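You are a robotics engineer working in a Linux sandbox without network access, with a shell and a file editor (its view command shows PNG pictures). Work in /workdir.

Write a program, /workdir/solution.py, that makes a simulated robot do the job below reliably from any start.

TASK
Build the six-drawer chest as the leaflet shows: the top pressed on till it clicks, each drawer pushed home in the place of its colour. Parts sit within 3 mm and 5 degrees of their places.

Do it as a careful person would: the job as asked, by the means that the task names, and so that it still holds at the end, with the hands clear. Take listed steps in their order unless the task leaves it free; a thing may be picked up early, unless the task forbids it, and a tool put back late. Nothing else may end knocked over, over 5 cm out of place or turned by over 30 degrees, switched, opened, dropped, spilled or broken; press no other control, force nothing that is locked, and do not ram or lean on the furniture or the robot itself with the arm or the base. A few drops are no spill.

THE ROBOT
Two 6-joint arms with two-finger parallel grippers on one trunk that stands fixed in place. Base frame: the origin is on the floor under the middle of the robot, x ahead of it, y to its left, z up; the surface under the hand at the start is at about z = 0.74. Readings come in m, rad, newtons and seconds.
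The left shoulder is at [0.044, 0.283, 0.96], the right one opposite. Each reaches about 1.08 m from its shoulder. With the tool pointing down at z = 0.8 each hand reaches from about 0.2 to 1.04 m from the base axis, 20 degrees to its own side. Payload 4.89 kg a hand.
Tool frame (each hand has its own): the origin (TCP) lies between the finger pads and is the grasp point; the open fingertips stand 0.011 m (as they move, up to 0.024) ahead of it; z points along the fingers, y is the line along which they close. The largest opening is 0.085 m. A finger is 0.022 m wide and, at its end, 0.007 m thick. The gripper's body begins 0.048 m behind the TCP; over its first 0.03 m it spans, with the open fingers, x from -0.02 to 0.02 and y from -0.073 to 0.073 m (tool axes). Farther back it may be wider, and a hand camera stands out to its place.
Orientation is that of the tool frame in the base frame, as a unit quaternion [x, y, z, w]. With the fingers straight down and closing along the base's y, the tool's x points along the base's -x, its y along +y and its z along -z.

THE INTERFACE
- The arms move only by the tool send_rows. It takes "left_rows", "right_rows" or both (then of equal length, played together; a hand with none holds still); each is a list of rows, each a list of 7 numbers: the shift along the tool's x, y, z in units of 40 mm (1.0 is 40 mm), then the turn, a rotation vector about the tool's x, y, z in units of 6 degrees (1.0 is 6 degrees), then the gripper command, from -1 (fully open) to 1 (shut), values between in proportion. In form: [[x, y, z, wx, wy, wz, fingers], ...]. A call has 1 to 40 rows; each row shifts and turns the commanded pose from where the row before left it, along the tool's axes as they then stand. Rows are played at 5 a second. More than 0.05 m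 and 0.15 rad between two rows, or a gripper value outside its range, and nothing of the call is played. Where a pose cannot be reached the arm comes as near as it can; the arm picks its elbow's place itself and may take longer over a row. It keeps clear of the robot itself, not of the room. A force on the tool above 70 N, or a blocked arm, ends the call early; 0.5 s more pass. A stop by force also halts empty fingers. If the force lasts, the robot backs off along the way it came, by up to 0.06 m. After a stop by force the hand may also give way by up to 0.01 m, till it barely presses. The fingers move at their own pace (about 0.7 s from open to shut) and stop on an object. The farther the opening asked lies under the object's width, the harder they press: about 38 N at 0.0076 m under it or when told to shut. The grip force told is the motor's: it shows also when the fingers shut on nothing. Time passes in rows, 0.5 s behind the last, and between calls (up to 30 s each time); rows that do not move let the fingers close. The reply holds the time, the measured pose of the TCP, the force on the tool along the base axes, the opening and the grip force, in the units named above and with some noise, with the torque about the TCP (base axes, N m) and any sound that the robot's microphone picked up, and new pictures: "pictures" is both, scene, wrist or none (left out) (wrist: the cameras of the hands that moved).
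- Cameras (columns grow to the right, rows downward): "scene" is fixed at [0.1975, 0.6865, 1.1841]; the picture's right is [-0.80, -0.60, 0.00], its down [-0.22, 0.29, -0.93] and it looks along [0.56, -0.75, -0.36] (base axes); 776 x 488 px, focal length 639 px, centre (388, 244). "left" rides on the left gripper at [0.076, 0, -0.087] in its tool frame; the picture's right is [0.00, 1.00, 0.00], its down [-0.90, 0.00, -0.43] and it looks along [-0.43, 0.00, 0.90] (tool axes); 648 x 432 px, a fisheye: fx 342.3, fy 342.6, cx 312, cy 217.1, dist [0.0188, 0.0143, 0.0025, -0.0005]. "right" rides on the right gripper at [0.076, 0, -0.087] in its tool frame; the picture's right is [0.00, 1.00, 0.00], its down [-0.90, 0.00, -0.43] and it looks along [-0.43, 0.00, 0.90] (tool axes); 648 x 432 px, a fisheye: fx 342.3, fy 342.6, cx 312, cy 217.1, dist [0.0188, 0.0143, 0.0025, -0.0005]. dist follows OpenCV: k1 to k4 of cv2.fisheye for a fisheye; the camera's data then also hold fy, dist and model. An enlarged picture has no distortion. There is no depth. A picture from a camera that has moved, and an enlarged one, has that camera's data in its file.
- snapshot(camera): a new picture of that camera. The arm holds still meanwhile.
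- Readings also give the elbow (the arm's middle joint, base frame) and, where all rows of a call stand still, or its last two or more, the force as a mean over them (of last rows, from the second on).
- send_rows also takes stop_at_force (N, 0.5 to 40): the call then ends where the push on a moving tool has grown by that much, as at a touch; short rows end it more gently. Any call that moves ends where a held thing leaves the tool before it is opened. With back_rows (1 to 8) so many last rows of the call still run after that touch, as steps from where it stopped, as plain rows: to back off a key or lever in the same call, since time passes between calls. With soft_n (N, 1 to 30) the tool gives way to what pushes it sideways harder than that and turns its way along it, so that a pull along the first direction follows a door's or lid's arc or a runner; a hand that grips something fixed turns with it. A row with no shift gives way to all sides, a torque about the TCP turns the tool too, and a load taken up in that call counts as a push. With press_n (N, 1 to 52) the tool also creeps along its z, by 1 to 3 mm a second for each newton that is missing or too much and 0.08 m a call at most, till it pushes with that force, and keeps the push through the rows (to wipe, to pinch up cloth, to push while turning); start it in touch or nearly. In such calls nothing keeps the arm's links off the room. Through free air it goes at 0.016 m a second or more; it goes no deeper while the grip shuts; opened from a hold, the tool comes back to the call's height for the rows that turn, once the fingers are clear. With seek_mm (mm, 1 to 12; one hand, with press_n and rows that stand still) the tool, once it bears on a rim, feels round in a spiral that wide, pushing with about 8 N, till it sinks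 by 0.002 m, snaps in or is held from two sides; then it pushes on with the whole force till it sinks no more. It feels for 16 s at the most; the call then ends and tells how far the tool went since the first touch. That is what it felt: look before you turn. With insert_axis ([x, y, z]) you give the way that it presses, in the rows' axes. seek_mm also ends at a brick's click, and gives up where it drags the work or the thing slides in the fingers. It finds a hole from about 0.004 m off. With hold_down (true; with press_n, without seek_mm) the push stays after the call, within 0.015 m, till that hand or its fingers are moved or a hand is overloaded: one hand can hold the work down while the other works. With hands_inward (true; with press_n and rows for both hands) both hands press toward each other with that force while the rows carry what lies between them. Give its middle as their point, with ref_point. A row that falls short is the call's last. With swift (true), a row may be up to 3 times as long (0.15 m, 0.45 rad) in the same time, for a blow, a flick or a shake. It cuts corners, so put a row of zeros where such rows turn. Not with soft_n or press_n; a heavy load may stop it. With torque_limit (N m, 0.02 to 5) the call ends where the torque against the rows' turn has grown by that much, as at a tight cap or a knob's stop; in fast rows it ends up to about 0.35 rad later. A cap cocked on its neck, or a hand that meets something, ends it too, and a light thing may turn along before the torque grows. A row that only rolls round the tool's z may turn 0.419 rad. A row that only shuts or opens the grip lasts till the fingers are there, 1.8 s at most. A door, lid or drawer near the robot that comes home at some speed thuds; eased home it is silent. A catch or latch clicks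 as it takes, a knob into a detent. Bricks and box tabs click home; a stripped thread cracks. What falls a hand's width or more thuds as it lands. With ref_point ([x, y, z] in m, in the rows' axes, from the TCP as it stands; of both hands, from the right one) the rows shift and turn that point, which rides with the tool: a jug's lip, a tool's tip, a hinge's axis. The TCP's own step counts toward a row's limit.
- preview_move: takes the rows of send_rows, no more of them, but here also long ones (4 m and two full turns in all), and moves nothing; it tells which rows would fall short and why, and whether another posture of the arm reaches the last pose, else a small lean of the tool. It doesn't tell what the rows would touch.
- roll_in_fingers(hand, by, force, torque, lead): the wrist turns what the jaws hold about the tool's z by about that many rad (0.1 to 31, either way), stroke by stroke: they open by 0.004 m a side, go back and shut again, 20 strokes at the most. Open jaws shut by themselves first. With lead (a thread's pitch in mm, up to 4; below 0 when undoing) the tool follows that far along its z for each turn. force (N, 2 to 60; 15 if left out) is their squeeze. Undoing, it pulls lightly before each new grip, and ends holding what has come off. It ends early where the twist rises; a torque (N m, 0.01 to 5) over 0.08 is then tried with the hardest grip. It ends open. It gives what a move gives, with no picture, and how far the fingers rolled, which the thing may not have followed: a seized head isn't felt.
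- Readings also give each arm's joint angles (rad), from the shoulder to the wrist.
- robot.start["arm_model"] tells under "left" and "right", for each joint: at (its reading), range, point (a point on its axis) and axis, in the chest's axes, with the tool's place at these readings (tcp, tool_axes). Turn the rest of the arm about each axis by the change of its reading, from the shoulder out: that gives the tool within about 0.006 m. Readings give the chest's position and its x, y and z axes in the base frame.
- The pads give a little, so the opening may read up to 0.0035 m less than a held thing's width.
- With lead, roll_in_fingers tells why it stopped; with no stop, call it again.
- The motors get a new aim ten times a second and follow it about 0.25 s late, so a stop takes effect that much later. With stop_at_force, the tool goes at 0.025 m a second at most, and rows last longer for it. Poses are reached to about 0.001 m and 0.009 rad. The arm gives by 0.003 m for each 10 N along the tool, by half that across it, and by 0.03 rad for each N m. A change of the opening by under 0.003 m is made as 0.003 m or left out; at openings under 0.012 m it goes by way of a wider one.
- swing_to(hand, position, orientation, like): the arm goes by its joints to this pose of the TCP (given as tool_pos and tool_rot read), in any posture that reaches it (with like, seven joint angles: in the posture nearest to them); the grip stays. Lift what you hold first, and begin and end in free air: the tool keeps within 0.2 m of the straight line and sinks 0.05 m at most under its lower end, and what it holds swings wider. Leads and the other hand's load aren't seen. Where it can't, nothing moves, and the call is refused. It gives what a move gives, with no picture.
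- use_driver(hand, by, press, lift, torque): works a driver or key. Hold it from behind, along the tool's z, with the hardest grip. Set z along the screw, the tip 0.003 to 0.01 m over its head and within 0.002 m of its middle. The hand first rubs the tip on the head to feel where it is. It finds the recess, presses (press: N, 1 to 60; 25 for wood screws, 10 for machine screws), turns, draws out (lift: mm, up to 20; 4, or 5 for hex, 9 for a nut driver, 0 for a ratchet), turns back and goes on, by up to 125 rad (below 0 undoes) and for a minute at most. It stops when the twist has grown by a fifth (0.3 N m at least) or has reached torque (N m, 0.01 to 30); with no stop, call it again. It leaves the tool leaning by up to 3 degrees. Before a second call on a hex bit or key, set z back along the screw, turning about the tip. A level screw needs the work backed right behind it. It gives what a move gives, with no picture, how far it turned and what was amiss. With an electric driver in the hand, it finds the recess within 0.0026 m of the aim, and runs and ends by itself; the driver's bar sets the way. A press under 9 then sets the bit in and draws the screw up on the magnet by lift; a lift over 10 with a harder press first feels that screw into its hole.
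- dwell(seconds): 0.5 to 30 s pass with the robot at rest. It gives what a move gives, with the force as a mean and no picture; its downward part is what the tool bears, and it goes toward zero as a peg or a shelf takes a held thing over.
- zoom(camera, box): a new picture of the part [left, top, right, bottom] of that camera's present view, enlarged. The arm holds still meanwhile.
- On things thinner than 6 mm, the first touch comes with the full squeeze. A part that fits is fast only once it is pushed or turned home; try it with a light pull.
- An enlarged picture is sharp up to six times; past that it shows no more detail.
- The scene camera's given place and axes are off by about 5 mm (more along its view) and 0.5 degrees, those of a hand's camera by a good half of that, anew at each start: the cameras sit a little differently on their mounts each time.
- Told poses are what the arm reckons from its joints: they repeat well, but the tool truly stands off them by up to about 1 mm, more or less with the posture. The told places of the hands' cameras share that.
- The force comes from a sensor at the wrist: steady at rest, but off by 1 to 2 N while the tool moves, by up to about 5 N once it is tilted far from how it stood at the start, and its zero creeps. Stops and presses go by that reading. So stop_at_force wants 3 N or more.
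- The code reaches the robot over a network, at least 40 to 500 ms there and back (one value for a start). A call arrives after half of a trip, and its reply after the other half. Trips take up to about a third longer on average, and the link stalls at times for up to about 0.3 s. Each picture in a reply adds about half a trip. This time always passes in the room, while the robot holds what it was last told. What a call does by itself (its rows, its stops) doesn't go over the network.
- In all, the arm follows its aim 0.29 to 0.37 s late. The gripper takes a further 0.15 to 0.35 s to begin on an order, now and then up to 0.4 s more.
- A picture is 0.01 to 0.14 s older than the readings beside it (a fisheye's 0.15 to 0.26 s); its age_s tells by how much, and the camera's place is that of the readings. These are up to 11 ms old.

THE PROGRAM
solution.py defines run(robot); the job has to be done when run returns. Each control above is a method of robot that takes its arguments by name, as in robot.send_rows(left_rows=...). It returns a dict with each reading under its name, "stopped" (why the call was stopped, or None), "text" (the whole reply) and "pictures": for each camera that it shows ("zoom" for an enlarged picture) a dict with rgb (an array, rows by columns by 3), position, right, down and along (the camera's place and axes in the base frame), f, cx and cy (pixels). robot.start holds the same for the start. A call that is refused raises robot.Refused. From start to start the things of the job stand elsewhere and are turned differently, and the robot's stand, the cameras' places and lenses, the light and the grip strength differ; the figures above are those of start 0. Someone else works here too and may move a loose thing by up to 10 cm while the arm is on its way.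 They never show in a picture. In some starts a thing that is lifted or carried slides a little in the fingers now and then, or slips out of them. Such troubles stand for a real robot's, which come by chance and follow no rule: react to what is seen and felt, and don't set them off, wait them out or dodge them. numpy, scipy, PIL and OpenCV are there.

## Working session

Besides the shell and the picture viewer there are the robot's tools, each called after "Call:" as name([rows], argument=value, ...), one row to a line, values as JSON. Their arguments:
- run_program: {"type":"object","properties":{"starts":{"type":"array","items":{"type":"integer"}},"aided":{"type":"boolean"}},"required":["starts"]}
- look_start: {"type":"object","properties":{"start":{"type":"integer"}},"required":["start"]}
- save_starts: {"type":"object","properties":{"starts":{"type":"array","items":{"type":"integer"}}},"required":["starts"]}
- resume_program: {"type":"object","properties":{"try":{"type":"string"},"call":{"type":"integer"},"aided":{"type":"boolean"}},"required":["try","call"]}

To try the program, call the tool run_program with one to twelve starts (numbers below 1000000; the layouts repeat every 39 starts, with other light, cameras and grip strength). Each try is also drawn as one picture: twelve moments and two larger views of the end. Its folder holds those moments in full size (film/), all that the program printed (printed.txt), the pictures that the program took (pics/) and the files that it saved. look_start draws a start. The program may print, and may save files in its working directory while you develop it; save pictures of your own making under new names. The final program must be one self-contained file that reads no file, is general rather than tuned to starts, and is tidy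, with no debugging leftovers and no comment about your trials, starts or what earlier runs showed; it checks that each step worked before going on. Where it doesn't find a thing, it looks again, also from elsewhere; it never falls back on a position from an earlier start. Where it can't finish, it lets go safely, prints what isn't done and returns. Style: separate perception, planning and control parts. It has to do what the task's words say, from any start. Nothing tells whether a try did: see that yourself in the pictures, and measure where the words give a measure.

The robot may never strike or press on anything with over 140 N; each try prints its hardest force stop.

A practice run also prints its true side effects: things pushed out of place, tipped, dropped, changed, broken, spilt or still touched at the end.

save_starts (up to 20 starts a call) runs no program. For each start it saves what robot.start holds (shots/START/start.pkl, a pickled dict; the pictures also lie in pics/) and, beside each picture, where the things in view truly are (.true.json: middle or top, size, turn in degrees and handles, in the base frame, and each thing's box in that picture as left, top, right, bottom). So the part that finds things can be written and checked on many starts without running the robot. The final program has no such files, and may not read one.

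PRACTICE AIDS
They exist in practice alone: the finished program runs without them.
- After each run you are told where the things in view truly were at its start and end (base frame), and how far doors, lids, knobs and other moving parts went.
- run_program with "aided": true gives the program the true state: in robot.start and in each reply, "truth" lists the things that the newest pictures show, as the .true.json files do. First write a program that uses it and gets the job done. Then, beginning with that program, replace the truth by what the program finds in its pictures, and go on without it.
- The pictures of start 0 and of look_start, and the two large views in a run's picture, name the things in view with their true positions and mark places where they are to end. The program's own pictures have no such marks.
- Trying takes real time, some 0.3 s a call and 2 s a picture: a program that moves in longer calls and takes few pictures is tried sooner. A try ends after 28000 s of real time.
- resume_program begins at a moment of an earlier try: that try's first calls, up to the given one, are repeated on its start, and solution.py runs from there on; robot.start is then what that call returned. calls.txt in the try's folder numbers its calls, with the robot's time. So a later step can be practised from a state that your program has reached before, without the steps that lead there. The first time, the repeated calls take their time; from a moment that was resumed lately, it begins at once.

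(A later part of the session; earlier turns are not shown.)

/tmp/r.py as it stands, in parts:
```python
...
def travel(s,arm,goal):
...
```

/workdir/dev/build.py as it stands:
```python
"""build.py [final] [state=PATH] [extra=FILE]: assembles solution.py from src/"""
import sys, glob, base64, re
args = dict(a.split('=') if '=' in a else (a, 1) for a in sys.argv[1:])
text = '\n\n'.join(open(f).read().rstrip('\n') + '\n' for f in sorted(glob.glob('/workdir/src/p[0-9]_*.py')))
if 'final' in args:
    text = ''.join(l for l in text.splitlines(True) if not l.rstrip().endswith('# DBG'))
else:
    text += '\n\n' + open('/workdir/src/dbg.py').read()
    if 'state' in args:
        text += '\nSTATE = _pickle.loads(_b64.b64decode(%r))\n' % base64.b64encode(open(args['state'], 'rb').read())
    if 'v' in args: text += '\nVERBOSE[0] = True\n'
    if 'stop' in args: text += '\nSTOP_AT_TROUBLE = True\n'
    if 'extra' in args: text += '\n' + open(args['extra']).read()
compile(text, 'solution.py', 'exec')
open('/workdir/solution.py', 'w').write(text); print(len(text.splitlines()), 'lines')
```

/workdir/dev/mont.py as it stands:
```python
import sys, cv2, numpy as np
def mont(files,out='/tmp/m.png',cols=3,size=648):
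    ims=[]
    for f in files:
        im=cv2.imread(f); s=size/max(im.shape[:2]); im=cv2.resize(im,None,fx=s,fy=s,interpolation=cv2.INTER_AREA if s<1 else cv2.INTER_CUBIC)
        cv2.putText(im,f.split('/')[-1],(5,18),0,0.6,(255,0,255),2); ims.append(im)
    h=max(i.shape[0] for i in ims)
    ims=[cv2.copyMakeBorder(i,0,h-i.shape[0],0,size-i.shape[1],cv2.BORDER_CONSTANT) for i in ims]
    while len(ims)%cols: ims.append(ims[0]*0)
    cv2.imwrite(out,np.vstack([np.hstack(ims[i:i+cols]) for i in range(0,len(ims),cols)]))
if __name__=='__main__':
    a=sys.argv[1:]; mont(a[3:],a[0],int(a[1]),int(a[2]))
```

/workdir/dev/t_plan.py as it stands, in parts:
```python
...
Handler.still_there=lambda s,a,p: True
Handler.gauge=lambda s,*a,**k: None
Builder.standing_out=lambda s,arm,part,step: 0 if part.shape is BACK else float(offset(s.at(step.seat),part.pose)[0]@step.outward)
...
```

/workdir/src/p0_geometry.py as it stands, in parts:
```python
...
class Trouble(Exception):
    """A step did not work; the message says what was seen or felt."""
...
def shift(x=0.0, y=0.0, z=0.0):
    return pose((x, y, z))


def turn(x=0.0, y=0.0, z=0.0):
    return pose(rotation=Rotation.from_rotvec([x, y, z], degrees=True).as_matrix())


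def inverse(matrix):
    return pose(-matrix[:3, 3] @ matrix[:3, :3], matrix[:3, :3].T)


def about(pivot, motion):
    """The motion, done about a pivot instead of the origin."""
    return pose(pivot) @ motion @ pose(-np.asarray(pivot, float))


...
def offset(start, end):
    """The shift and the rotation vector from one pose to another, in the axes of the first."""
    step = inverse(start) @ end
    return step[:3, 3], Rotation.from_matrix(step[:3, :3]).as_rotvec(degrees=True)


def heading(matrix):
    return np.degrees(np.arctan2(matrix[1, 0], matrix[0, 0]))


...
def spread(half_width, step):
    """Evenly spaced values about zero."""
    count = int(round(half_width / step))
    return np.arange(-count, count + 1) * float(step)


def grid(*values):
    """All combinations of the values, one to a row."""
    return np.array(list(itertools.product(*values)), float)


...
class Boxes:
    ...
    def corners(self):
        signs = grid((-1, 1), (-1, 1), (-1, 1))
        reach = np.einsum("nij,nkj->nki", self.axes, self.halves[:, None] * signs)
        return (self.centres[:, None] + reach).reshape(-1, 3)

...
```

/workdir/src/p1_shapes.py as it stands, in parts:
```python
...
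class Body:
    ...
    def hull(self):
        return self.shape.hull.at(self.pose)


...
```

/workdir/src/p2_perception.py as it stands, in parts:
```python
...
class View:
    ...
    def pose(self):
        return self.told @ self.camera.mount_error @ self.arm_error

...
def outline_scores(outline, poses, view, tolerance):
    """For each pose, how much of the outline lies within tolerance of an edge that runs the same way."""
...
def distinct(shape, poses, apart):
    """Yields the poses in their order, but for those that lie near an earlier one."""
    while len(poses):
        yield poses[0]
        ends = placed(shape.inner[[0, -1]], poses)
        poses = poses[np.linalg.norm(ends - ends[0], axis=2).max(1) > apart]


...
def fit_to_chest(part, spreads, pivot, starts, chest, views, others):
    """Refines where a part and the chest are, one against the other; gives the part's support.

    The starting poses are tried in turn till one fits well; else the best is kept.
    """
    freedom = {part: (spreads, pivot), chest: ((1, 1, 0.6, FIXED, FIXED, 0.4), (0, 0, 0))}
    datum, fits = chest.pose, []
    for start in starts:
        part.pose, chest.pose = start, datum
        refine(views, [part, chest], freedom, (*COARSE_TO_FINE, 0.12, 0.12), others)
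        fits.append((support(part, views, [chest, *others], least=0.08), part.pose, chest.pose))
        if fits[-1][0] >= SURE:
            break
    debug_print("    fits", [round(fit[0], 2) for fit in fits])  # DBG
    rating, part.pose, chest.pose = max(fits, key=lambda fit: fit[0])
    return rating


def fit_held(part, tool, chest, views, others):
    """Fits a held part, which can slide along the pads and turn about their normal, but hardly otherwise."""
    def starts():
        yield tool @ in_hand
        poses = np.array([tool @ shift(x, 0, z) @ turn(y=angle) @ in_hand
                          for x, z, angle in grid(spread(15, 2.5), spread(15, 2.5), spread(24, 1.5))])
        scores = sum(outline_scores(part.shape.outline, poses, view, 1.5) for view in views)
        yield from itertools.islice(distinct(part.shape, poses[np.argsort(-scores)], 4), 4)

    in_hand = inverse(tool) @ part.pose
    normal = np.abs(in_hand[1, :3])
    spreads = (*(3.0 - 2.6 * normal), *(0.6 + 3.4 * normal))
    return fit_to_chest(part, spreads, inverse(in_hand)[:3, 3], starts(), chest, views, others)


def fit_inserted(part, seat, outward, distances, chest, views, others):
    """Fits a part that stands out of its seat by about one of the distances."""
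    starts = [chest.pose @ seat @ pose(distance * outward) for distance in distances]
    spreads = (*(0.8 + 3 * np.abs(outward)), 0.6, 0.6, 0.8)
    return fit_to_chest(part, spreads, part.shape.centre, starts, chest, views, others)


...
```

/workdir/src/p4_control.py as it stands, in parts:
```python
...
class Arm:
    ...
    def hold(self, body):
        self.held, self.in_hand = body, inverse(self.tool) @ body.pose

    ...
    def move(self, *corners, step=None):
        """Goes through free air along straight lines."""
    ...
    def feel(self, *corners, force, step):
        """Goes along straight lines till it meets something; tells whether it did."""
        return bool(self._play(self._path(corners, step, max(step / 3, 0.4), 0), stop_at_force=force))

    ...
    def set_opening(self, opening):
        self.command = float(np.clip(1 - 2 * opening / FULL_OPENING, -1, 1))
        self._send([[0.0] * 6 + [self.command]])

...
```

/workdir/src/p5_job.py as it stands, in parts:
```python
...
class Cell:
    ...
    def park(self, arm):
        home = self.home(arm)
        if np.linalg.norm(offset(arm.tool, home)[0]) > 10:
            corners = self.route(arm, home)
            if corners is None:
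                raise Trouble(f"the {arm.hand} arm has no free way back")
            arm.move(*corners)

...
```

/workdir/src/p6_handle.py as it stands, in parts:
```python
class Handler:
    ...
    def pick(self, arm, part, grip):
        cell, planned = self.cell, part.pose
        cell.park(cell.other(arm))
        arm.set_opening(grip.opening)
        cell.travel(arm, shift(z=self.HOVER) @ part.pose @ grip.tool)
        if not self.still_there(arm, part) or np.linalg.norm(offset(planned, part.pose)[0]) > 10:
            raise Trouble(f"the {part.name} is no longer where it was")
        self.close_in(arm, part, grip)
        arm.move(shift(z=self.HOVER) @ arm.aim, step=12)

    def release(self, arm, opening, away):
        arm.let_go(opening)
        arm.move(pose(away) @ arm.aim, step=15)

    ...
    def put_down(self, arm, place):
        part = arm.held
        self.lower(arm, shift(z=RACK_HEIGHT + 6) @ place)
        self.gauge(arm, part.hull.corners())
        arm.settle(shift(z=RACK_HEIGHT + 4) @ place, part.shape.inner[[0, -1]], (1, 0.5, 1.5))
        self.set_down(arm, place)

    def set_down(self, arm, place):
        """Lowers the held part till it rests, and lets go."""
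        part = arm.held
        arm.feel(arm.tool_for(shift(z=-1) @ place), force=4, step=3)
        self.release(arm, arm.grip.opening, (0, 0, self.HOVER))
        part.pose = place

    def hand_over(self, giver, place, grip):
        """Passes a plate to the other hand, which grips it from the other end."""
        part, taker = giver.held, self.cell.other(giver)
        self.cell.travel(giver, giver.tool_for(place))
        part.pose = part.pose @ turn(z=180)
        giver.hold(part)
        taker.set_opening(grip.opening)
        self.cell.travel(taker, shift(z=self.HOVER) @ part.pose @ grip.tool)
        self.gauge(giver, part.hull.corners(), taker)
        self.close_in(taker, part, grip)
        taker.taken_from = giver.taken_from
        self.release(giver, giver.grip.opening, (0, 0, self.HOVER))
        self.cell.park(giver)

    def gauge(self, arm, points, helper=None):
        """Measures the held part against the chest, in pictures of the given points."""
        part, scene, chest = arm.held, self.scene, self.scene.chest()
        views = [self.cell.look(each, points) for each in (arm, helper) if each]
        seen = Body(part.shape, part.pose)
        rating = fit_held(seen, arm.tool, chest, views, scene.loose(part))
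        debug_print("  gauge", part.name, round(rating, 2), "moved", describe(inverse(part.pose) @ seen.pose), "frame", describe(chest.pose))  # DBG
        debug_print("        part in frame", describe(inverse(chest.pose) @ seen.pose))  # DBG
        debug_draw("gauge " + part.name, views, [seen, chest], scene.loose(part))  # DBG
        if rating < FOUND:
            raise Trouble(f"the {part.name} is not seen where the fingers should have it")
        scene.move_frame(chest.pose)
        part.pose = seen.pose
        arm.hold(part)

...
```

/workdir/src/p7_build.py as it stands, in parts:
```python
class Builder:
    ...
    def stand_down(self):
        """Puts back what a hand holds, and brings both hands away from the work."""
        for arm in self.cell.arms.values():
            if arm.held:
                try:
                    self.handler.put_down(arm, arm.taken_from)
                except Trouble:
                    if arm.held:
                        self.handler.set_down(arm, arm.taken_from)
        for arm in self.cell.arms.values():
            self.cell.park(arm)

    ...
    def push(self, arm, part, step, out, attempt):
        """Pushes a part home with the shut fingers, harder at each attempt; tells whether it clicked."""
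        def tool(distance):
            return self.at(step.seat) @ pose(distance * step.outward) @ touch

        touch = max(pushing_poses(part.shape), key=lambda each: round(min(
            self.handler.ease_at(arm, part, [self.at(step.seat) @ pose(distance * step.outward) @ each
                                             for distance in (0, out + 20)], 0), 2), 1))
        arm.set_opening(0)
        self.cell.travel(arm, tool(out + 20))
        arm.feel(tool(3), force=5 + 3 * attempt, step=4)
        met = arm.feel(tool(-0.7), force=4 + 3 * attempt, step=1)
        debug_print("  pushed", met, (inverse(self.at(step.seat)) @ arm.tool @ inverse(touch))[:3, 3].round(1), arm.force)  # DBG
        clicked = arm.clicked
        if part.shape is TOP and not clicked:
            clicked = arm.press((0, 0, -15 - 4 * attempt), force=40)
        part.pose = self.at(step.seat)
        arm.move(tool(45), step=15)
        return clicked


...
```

```bash
cd /workdir; cut -c1-200 runs/013_start1/log.txt | sed 's/ T \[[^]]*\]//' | tail -105; ls runs/013_start1/*.jpg
```

```text
[ 451] CHECKPOINT call 262 t=None surveyed
[ 451] STEP the bottom left drawer yellow
[ 451]   eases [-135.9, -135.9, -36.9, -36.9, 6.4, 6.4, -0.7, 3.1]
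[ 455]     #263 t=636 left [ 477.9  381.  1121.5] err [7.9 0.7 1.5] [-0.1  0.3  0.7] F [-0.5  0.5  0.7] gap 0.0 | 
[ 457]     #264 t=637 right [ 469.7 -398.3 1118.7] err [ 0.  -1.2 -3.1] [-0.2 -0.5 -0.2] F [-0.4  0.2 -0.1] gap 61.1 | 
[ 460]     #265 t=641 right [ 870.4 -359.7  838.1] err [ 1.2  1.7 -0.7] [-0.3 -0.4  0.1] F [-0.4  0.4 -0.4] gap 61.1 | 
[ 462]   still there yellow drawer 0.99 (0.73 -0.59 -0.67 | 0.00 -0.00 -0.02)
[ 464]     #267 t=643 right [ 870.7 -362.9  838.4] err [ 0.7 -0.9  0.3] [ 0.1  0.  -0. ] F [-1.4  0.8 -0.6] gap 61.1 | 
[ 467]     #268 t=647 right [ 869.9 -362.8  784.2] err [-0.1 -0.8  1. ] [ 0.1  0.  -0. ] F [-1.   0.7 -0.4] gap 61.1 | 
[ 471]     #269 t=649 right [ 870.  -362.8  783.6] err [ 0.  -0.8  0.4] [ 0.1  0.  -0.1] F [-1.1  0.7 -0.3] gap 54.1 | 
[ 475]     #270 t=652 right [ 869.5 -362.8  838.3] err [-0.5 -0.8  0.1] [ 0.1  0.  -0.1] F [-1.1  0.6 -1.8] gap 54.1 | 
[ 475] CHECKPOINT call 270 t=651.6 fetched
[ 482]     #271 t=658 right [691.9 -87.7 827.4] err [-1.  -0.3 -0.2] [ 0.2  0.1 -0.2] F [-0.8  0.7 -1.2] gap 54.1 | 
[ 485]     #272 t=660 right [692.2 -87.7 809.4] err [-0.7 -0.3  0.3] [ 0.2  0.1 -0.2] F [-0.9  0.5 -0.9] gap 54.1 | 
[ 487]     fits [np.float64(1.0)]
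[ 487]   gauge yellow drawer 1.0 moved (0.71 0.03 -0.79 | 0.35 -0.08 0.16) frame (867.32 -119.93 753.30 | 0.07 0.08 -0.10)
[ 487]         part in frame (-197.76 31.74 28.08 | 0.14 9.98 0.55)
[ 489]     #274 t=662 right [706.8 -87.5 810.7] err [-0.5 -0.8  0.3] [-0.2  0.1  0.1] F [-0.9  0.4 -1.4] gap 54.1 | 
[ 492]     #275 t=664 right [707.  -86.9 811.2] err [-0.3 -0.2  0.8] [-0.1  0.1  0.1] F [-1.   0.5 -1.3] gap 54.1 | 
[ 492]   settled after 2 [[-0.51, -0.12, 0.72], [-0.51, -0.21, 0.55]]
[ 506]     #276 t=673 right [779.3 -87.7 796.1] err [-1.2 -0.9  0.2] [0.  0.1 0. ] F [-1.2  0.8 -1.6] gap 54.1 | 
[ 506]   slid False (-44.20 -0.88 1.45 | -0.01 0.08 -0.04) [-1.23  0.85 -1.58]
[ 508]     #277 t=674 right [779.1 -87.5 794.8] err [-1.4 -0.7 -0.2] [0.  0.1 0. ] F [-1.4  1.  -1.2] gap 54.1 | 
[ 510]     #278 t=676 right [779.1 -87.5 794.9] err [-1.4 -0.7 -0.1] [0.  0.1 0. ] F [-1.4  1.  -0.7] gap 61.1 | 
[ 512]     #279 t=678 right [725.3 -87.6 804.9] err [-0.2 -0.8 -0.1] [0.  0.1 0. ] F [-1.4  0.9 -0.4] gap 61.1 | 
[ 514]     fits [np.float64(0.99)]
[ 514]   seat yellow drawer 0.99 (-43.38 -0.72 -2.04 | -0.05 -0.12 -0.29) frame (866.81 -119.47 754.11 | 0.07 0.08 0.20)
[ 516]     #281 t=681 right [724.1 -87.6 804.9] err [-1.3 -0.6 -0.1] [0.  0.1 0. ] F [-1.1  1.  -0.6] gap 0.0 | 
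[ 518]     #282 t=683 right [699.4 -88.1 796. ] err [-1.1 -0.9 -0.2] [ 0.1  0.2 -0.1] F [-1.6  0.9 -0.2] gap 0.0 | 
[ 526]     #283 t=687 right [760.7 -87.6 795.6] err [-0.2 -0.6 -0.5] [ 0.1  0.2 -0.1] F [-2.   0.9 -0.6] gap 0.0 | 
[ 530]     #284 t=689 right [764.3 -87.7 795.8] err [-0.3 -0.7 -0.3] [ 0.1  0.2 -0.1] F [-2.5  1.2 -0.8] gap 0.0 | 
[ 530]   pushed False [ 0.3 -0.8 -0.4] [-2.48  1.19 -0.76]
[ 533]     #285 t=692 right [718.  -87.6 796.1] err [-0.9 -0.5 -0.1] [-0.   0.  -0.1] F [-1.6  0.8 -0.7] gap 0.0 | 
[ 536]     fits [np.float64(0.11), np.float64(0.11), np.float64(0.1), np.float64(0.03), np.float64(0.14), np.float64(0.22), np.float64(0.3), np.float64(0.17), 0.0, 0.0]
[ 536]   seat yellow drawer 0.3 (-38.03 0.57 0.73 | -0.02 0.18 -0.30) frame (867.37 -119.55 752.61 | 0.07 0.08 0.23)
[ 539]     #287 t=695 right [749.8 -87.4 938.8] err [-0.5 -0.6  0.1] [-0.1 -0.3 -0.2] F [-1.6  0.6 -0.7] gap 0.0 | 
[ 541]     fits [np.float64(0.98)]
[ 541]   seat yellow drawer 0.98 (-0.35 -0.28 0.94 | 0.00 0.08 -0.21) frame (866.68 -119.38 752.65 | 0.07 0.08 0.32)
[ 541] CHECKPOINT call 288 t=None placed
[ 541] STEP the bottom right drawer blue
[ 541]   eases [-210.9, -210.9, -129.5, -129.5, 4.3, 4.3, -1.1, -1.1]
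[ 544]     #289 t=698 right [749.9 -87.4 938.6] err [-0.2 -0.5 -0.1] [-0.  -0.2 -0.2] F [-1.7  0.5 -0.9] gap 68.0 | 
[ 549]     #290 t=703 right [ 864.2 -489.9  839.1] err [-0.4 -0.4  0.3] [-0.1 -0.2  0.1] F [-0.9  0.3 -0.6] gap 68.0 | 
[ 550]   still there blue drawer 0.99 (0.62 -0.69 -0.66 | 0.00 -0.00 0.00)
[ 552]     #292 t=705 right [ 865.2 -490.7  839.1] err [ 0.1 -0.5  0. ] [-0.2 -0.1 -0. ] F [-1.4  0.4 -0.6] gap 68.0 | 
[ 556]     #293 t=708 right [ 864.4 -490.5  784.1] err [-0.7 -0.3  0.9] [-0.1 -0.1  0.1] F [-1.5  0.7  0. ] gap 68.0 | 
[ 560]     #294 t=711 right [ 864.4 -490.5  784.2] err [-0.7 -0.3  1. ] [-0.1  0.   0.1] F [-1.6  0.5  1.3] gap 54.1 | 
[ 564]     #295 t=714 right [ 863.9 -490.5  838.6] err [-1.2 -0.3  0.4] [-0.1  0.   0.1] F [-1.1  0.7 -1.4] gap 54.1 | 
[ 564] CHECKPOINT call 295 t=713.7 fetched
[ 573]     #296 t=720 right [ 690.6 -152.6  828.6] err [-1.1  0.7  0.4] [ 0.1  0.2 -0.1] F [-1.1  0.5 -1.1] gap 54.1 | 
[ 575]     #297 t=723 right [ 691.3 -153.4  809.7] err [-0.4 -0.1  0.2] [ 0.1  0.2 -0.1] F [-1.2  0.3 -1. ] gap 54.1 | 
[ 577]     fits [np.float64(0.96)]
[ 577]   gauge blue drawer 0.96 moved (0.51 -0.14 -1.15 | -0.05 -0.04 0.22) frame (867.02 -119.64 753.40 | 0.07 0.08 0.15)
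[ 577]         part in frame (-198.11 -33.49 27.40 | -0.13 10.16 0.39)
[ 580]     #299 t=725 right [ 706.4 -153.1  811.5] err [-0.3 -0.1  0. ] [0.2 0.2 0. ] F [-0.8  0.3 -1.1] gap 54.1 | 
[ 580]   settled after 1 [[-0.37, -0.17, 0.01], [-0.37, -0.34, -0.3]]
[ 594]     #300 t=734 right [ 778.9 -153.   797.2] err [-0.7 -0.2  0.4] [-0.   0.  -0.1] F [-1.5  0.7 -1.5] gap 54.1 | 
[ 594]   slid False (-43.76 -0.25 1.57 | -0.01 0.04 0.09) [-1.53  0.73 -1.5 ]
[ 597]     #301 t=735 right [ 779.1 -153.   795.8] err [-0.5 -0.2 -0.1] [-0.   0.  -0.1] F [-1.4  0.9 -1.2] gap 54.1 | 
[ 599]     #302 t=737 right [ 779.1 -153.   795.9] err [-0.5 -0.2 -0. ] [-0.   0.  -0.1] F [-1.4  1.  -0.6] gap 68.0 | 
[ 601]     #303 t=739 right [ 723.9 -152.8  805.5] err [-0.7 -0.  -0.4] [-0.   0.  -0.1] F [-1.4  0.3 -0.3] gap 68.0 | 
[ 603]     fits [np.float64(1.0)]
[ 603]   seat blue drawer 1.0 (-43.40 0.02 -2.03 | 0.01 -0.13 -0.13) frame (866.63 -119.78 754.04 | 0.07 0.08 0.19)
[ 605]     #305 t=742 right [ 724.  -152.9  805.5] err [-0.4 -0.1 -0.3] [-0.   0.  -0.1] F [-0.9  0.2 -0.3] gap 0.0 | 
[ 607]     #306 t=743 right [ 700.2 -153.1  796.3] err [-0.4  0.2  0.3] [0.2 0.3 0.2] F [-1.5  1.4  0.3] gap 0.0 | 
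[ 615]     #307 t=748 right [ 761.1 -153.1  795.7] err [ 0.1 -0.  -0.2] [0.2 0.3 0.2] F [-1.8  1.  -0.6] gap 0.0 | 
[ 620]     #308 t=750 right [ 764.1 -153.5  796.1] err [-0.6 -0.4  0.2] [0.2 0.3 0.1] F [-2.4  1.7 -0.6] gap 0.0 | 
[ 620]   pushed False [-0.  -0.6 -0. ] [-2.42  1.72 -0.56]
[ 622]     #309 t=752 right [ 718.8 -153.9  796.4] err [-0.2 -0.7  0.4] [0.2 0.3 0.2] F [-1.7  1.2 -0.6] gap 0.0 | 
[ 625]     fits [np.float64(0.13), np.float64(0.13), np.float64(0.13), np.float64(0.19), np.float64(0.24), np.float64(0.29), np.float64(0.29), np.float64(0.29), 0.0, 0.0]
[ 625]   seat blue drawer 0.29 (-32.14 -0.21 0.38 | 0.11 0.11 0.13) frame (867.37 -119.86 752.73 | 0.07 0.08 0.23)
[ 628]     #311 t=755 right [ 749.9 -153.2  939.2] err [-0.4 -0.3  0.6] [ 0.1 -0.  -0. ] F [-1.4  0.9 -0.5] gap 0.0 | 
[ 630]     fits [np.float64(1.0)]
[ 630]   seat blue drawer 1.0 (-0.56 -0.23 1.28 | 0.02 0.15 0.18) frame (866.64 -119.79 752.61 | 0.07 0.08 0.01)
[ 630] CHECKPOINT call 312 t=None placed
[ 630] STEP the middle left drawer blue
[ 630]   eases [-129.5, -129.5, -1.1, -1.1]
[ 630]   eases 6.344050401406381
[ 630]   eases 2.98668195702536
[ 632]     #313 t=758 right [ 749.9 -153.2  939. ] err [-0.3 -0.2  0.3] [ 0.1 -0.  -0. ] F [-1.6  1.  -1. ] gap 60.8 | 
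[ 634]     #314 t=760 right [ 709.1 -287.2  839.4] err [ 0.3 -0.4  0.4] [-0.2  0.1 -0.1] F [-1.1 -0.4 -0.4] gap 60.8 | 
[ 636]   still there blue drawer 0.96 (0.16 0.24 -0.88 | -0.00 0.00 -0.05)
[ 638]     #316 t=763 right [ 709.2 -287.1  839.5] err [ 0.6 -0.   0.1] [-0.2  0.  -0.2] F [-0.7  0.   0.2] gap 60.8 | 
[ 642]     #317 t=766 right [ 708.3 -287.   782.9] err [-0.3  0.1 -0.2] [-0.2  0.1 -0.2] F [-0.4 -0.1  0.1] gap 60.8 | 
[ 647]     #318 t=769 right [ 708.3 -287.1  783.2] err [-0.3 -0.   0.1] [-0.2  0.  -0.2] F [-0.7 -0.1  1.8] gap 54.4 | 
[ 651]     #319 t=771 right [ 708.4 -287.2  837.8] err [-0.2 -0.1 -0.3] [-0.2  0.1 -0.2] F [-0.7  0.  -1.1] gap 54.4 | 
[ 661]     #320 t=779 right [ 680.  -129.9  831.7] err [-0.  -0.   1.1] [-0.3  0.2 -0.2] F [-0.5 -0.1 -1. ] gap 54.4 | 
[ 665]     #321 t=781 right [ 680.  -130.   809.4] err [-0.  -0.1  0.5] [-0.3  0.2 -0.3] F [-0.7  0.2 -1.4] gap 54.4 | 
[ 668]     fits [np.float64(0.35), np.float64(0.39), np.float64(0.35), np.float64(0.29), np.float64(0.3)]
[ 668]   gauge blue drawer 0.39 moved (-7.66 0.61 -1.03 | 0.30 -0.61 -0.78) frame (867.52 -119.66 752.82 | 0.07 0.08 0.19)
[ 668]         part in frame (-220.50 -9.29 25.10 | 0.01 -0.81 -0.63)
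[ 668] TROUBLE the blue drawer is not seen where the fingers should have it
runs/013_start1/d001_there_yellow_drawer.jpg
runs/013_start1/d002_gauge_yellow_drawer.jpg
runs/013_start1/d003_seat_yellow_drawer.jpg
runs/013_start1/d004_seat_yellow_drawer.jpg
runs/013_start1/d005_seat_yellow_drawer.jpg
runs/013_start1/d006_there_blue_drawer.jpg
runs/013_start1/d007_gauge_blue_drawer.jpg
runs/013_start1/d008_seat_blue_drawer.jpg
runs/013_start1/d009_seat_blue_drawer.jpg
runs/013_start1/d010_seat_blue_drawer.jpg
runs/013_start1/d011_there_blue_drawer.jpg
runs/013_start1/d012_gauge_blue_drawer.jpg
```

```bash
cd /workdir/runs/013_start1; python3 ../../dev/mont.py /tmp/m.png 3 520 d002*.jpg d003*.jpg d004*.jpg d005*.jpg d011*.jpg d012*.jpg
```

```text
(no output)
```

View /tmp/m.png

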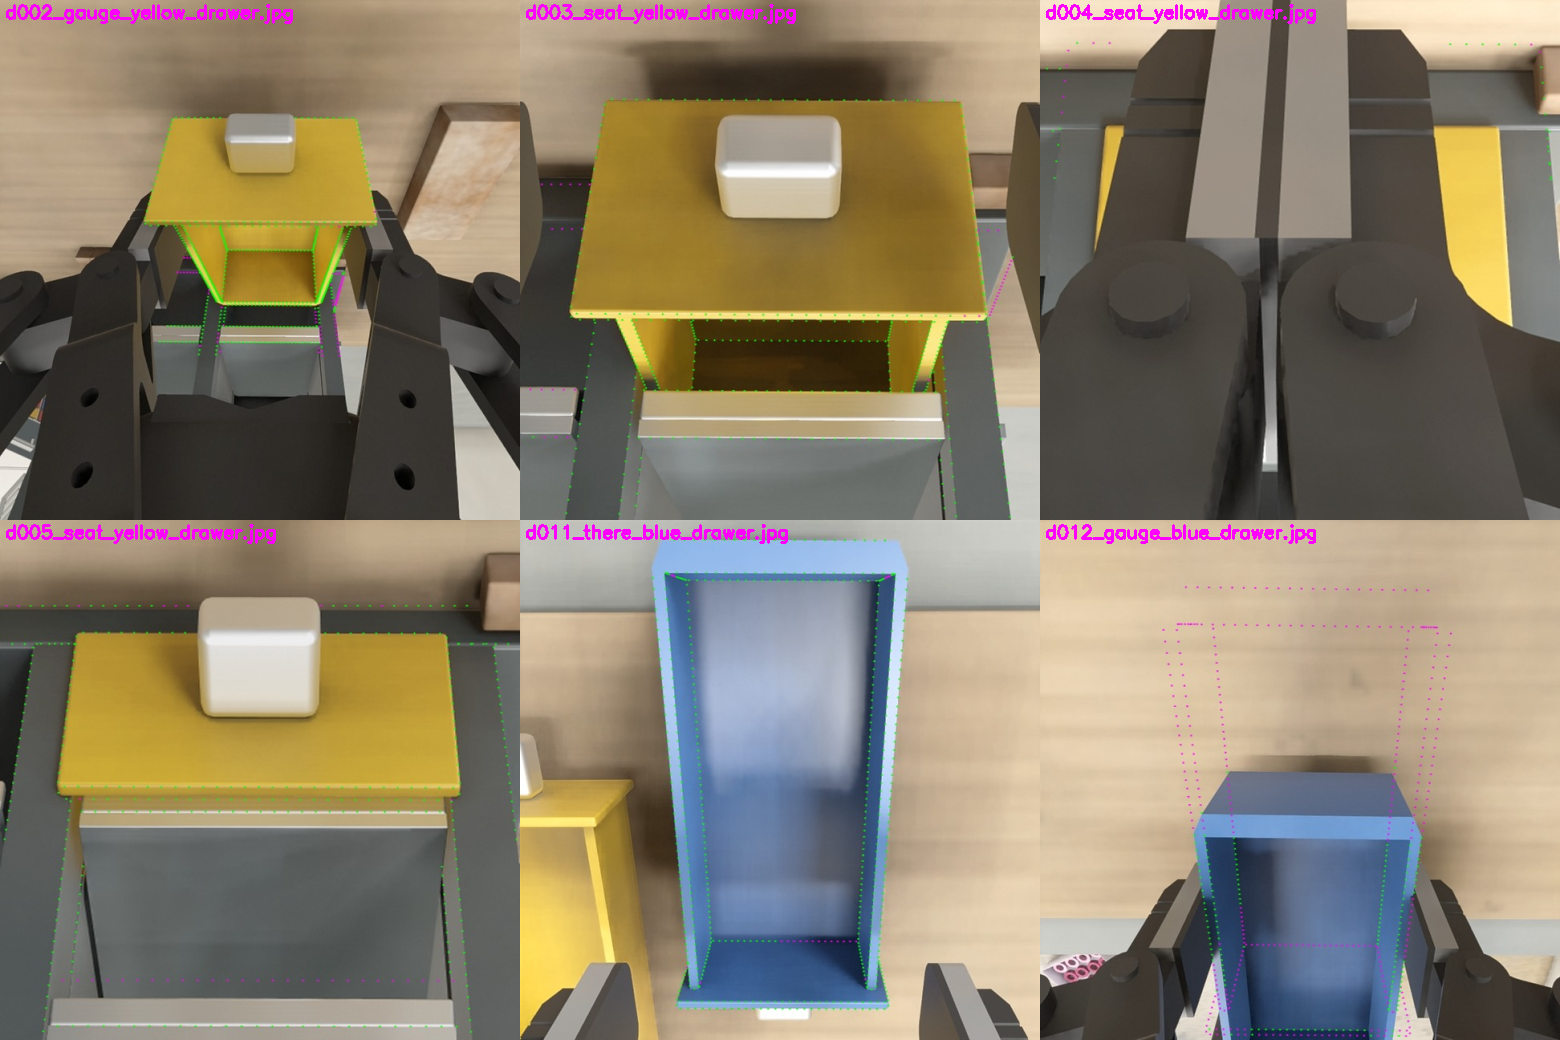

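```bash
cd /workdir/runs/013_start1; ls film pics | head -60; grep "#31[6-9]\|#32[01]" log.txt | cut -c1-220
```

```text
film:
00_280s.png
01_311s.png
02_346s.png
03_365s.png
04_407s.png
05_452s.png
06_504s.png
07_564s.png
08_628s.png
09_663s.png
10_735s.png
11_782s.png

pics:
308_left.json
308_left.png
309_right.json
309_right.png
313_zoom.json
313_zoom.png
320_zoom.json
320_zoom.png
328_zoom.json
328_zoom.png
334_zoom.json
334_zoom.png
336_zoom.json
336_zoom.png
340_zoom.json
340_zoom.png
347_zoom.json
347_zoom.png
354_zoom.json
354_zoom.png
360_zoom.json
360_zoom.png
362_zoom.json
362_zoom.png
365_zoom.json
365_zoom.png
373_zoom.json
373_zoom.png
[ 638]     #316 t=763 right [ 709.2 -287.1  839.5] err [ 0.6 -0.   0.1] [-0.2  0.  -0.2] F [-0.7  0.   0.2] T [-0.01, -0.08, 0.04] gap 60.8 | 
[ 642]     #317 t=766 right [ 708.3 -287.   782.9] err [-0.3  0.1 -0.2] [-0.2  0.1 -0.2] F [-0.4 -0.1  0.1] T [0.0, -0.05, 0.04] gap 60.8 | 
[ 647]     #318 t=769 right [ 708.3 -287.1  783.2] err [-0.3 -0.   0.1] [-0.2  0.  -0.2] F [-0.7 -0.1  1.8] T [0.04, 0.01, 0.04] gap 54.4 | 
[ 651]     #319 t=771 right [ 708.4 -287.2  837.8] err [-0.2 -0.1 -0.3] [-0.2  0.1 -0.2] F [-0.7  0.  -1.1] T [0.01, -0.05, 0.03] gap 54.4 | 
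[ 661]     #320 t=779 right [ 680.  -129.9  831.7] err [-0.  -0.   1.1] [-0.3  0.2 -0.2] F [-0.5 -0.1 -1. ] T [0.03, -0.1, 0.03] gap 54.4 | 
[ 665]     #321 t=781 right [ 680.  -130.   809.4] err [-0.  -0.1  0.5] [-0.3  0.2 -0.3] F [-0.7  0.2 -1.4] T [-0.03, -0.13, 0.03] gap 54.4 | 
```

View /workdir/runs/013_start1/film.png

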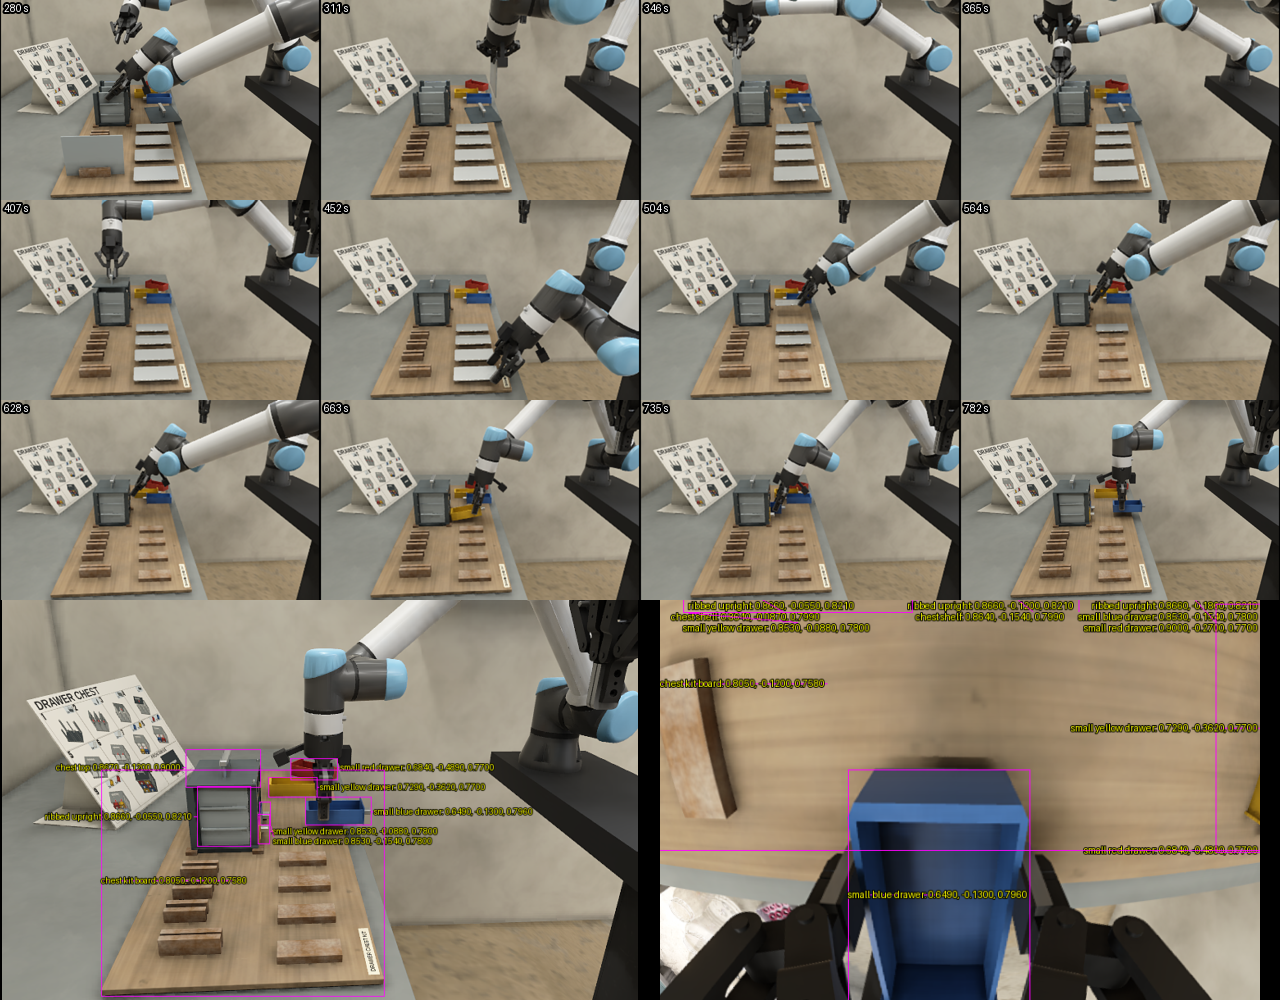

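```bash
cd /workdir; cat > dev/edit.py <<'EOF'
def sub(path, old, new, count=1):
    path='/workdir/src/'+path if not path.startswith('/') else path
    s=open(path).read(); assert s.count(old)>=1, (path, old[:80]); open(path,'w').write(s.replace(old,new,count))
def between(path, first, last, new):
    path='/workdir/src/'+path if not path.startswith('/') else path
    s=open(path).read(); a=s.index(first); b=s.index(last,a) if last else len(s); open(path,'w').write(s[:a]+new+s[b:])
EOF
python3 - <<'EOF'
exec(open('/workdir/dev/edit.py').read())
between('p2_perception.py','def fit_held','def fit_inserted','''def fit_held(part, tool, chest, views, others):
    """Fits a held part, which can slide along the pads and turn about their normal, but hardly otherwise."""
    def starts():
        yield expected
        turned = np.array([about(in_part[:3, 3], turn(*angle * normal)) for angle in spread(24, 2)])
        slid = np.array([shift(*along * (1 - normal[:2]), z) for along, z in grid(spread(60, 3), spread(15, 3))])
        poses = expected @ (turned[:, None] @ slid).reshape(-1, 4, 4)
        scores = sum(outline_scores(part.shape.outline[:120], poses, view, 1.5) for view in views)
        yield from itertools.islice(distinct(part.shape, poses[np.argsort(-scores)], 5), 5)

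    expected, in_part = part.pose, inverse(part.pose) @ tool
    normal = np.abs(in_part[:3, 1]).round()
    spreads = (*(3.0 - 2.6 * normal), *(0.6 + 3.4 * normal))
    return fit_to_chest(part, spreads, in_part[:3, 3], starts(), chest, views, others)


''')
sub('p2_perception.py','[round(fit[0], 2) for fit in fits]','[round(float(fit[0]), 2) for fit in fits]')
sub('p2_perception.py','spreads = (*(0.8 + 3 * np.abs(outward)), 0.6, 0.6, 0.8)','spreads = (*np.maximum((0.5, 1.0, 0.3), 4 * np.abs(outward)), 0.6, 0.6, 0.8)')
sub('p6_handle.py','''        arm.move(shift(z=self.HOVER) @ arm.aim, step=12)
''','''        arm.move(shift(z=self.HOVER) @ arm.aim, step=12)
        self.measure(arm, part.hull.corners())
''')
sub('p6_handle.py','''        self.gauge(arm, part.hull.corners())
        arm.settle''','''        self.measure(arm, part.hull.corners())
        arm.settle''')
between('p6_handle.py','    def set_down','    def hand_over','''    def set_down(self, arm, height):
        """Lowers the held part straight down till it rests, at that height at the lowest, and lets go."""
        part = arm.held
        arm.feel(shift(z=height - 1 - part.pose[2, 3]) @ arm.aim, force=4, step=3)
        self.release(arm, arm.grip.opening, (0, 0, self.HOVER))
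        part.pose = shift(*part.pose[:2, 3], height) @ turn(z=heading(part.pose))

    def put_back(self, arm):
        """Returns the held part to where it was taken from; failing that, sets it down below the hand."""
        try:
            self.put_down(arm, arm.taken_from)
        except Trouble:
            if arm.held:
                self.set_down(arm, arm.taken_from[2, 3])

''')
sub('p6_handle.py','self.set_down(arm, place)','self.set_down(arm, place[2, 3])')
sub('p6_handle.py','''    def gauge(self, arm, points, helper=None):
        """Measures the held''','''    def gauge(self, arm, points, helper=None):
        """Measures the held part, and checks that it still sits in the fingers well enough to be built in."""
        self.measure(arm, points, helper)
        distance, angle = offset(arm.grip.tool, inverse(arm.in_hand))
        if np.linalg.norm(distance) > 8 or np.linalg.norm(angle) > 12:
            raise Trouble(f"the {arm.held.name} sits askew in the fingers")

    def measure(self, arm, points, helper=None):
        """Measures the held''')
sub('p6_handle.py','''        part.pose = part.pose @ turn(z=180)
        giver.hold(part)
''','')
sub('p6_handle.py','''        self.cell.travel(taker, shift(z=self.HOVER) @ part.pose @ grip.tool)
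        self.gauge(giver, part.hull.corners(), taker)
''','''        self.cell.travel(taker, shift(z=self.HOVER) @ part.pose @ turn(z=180) @ grip.tool)
        self.gauge(giver, part.hull.corners(), taker)
        part.pose = part.pose @ turn(z=180)
        giver.hold(part)
''')
between('p7_build.py','''                try:
                    self.handler.put_down(arm, arm.taken_from)''','''        for arm in self.cell.arms.values():
            self.cell.park(arm)''','''                self.handler.put_back(arm)
''')
sub('p7_build.py','''        arm.move(tool(45), step=15)
''','''        arm.move(tool(55), step=15)
        arm.set_opening(68)
''')
sub('/workdir/dev/t_plan.py','Handler.gauge=','Handler.measure=')
EOF
python3 dev/t_plan.py 1 13 && python3 dev/build.py v; cat > dev/lg.sh <<'EOF'
# lg.sh RUN [from-pattern]: the log without the calls
grep -v "^\[ *[0-9]*\]     #\|CHECKPOINT\|eases\|candidate\|part in frame\|leaflet cluster\|settled\|marks\|^\[ *[0-9]*\] found\|fits \[[0-9.]*\]" /workdir/runs/$1/log.txt | sed 's/ frame (.*//; s/^\[ *[0-9]*\] //' | cut -c1-150
EOF
```

```text
1 15 ok 727 s 4 ['moved(-157,-10)', 'moved(-157,-10)']
13 15 ok 709 s 7 ['detour8', 'detour6', 'moved(-157,-10)']
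1881 lines
```

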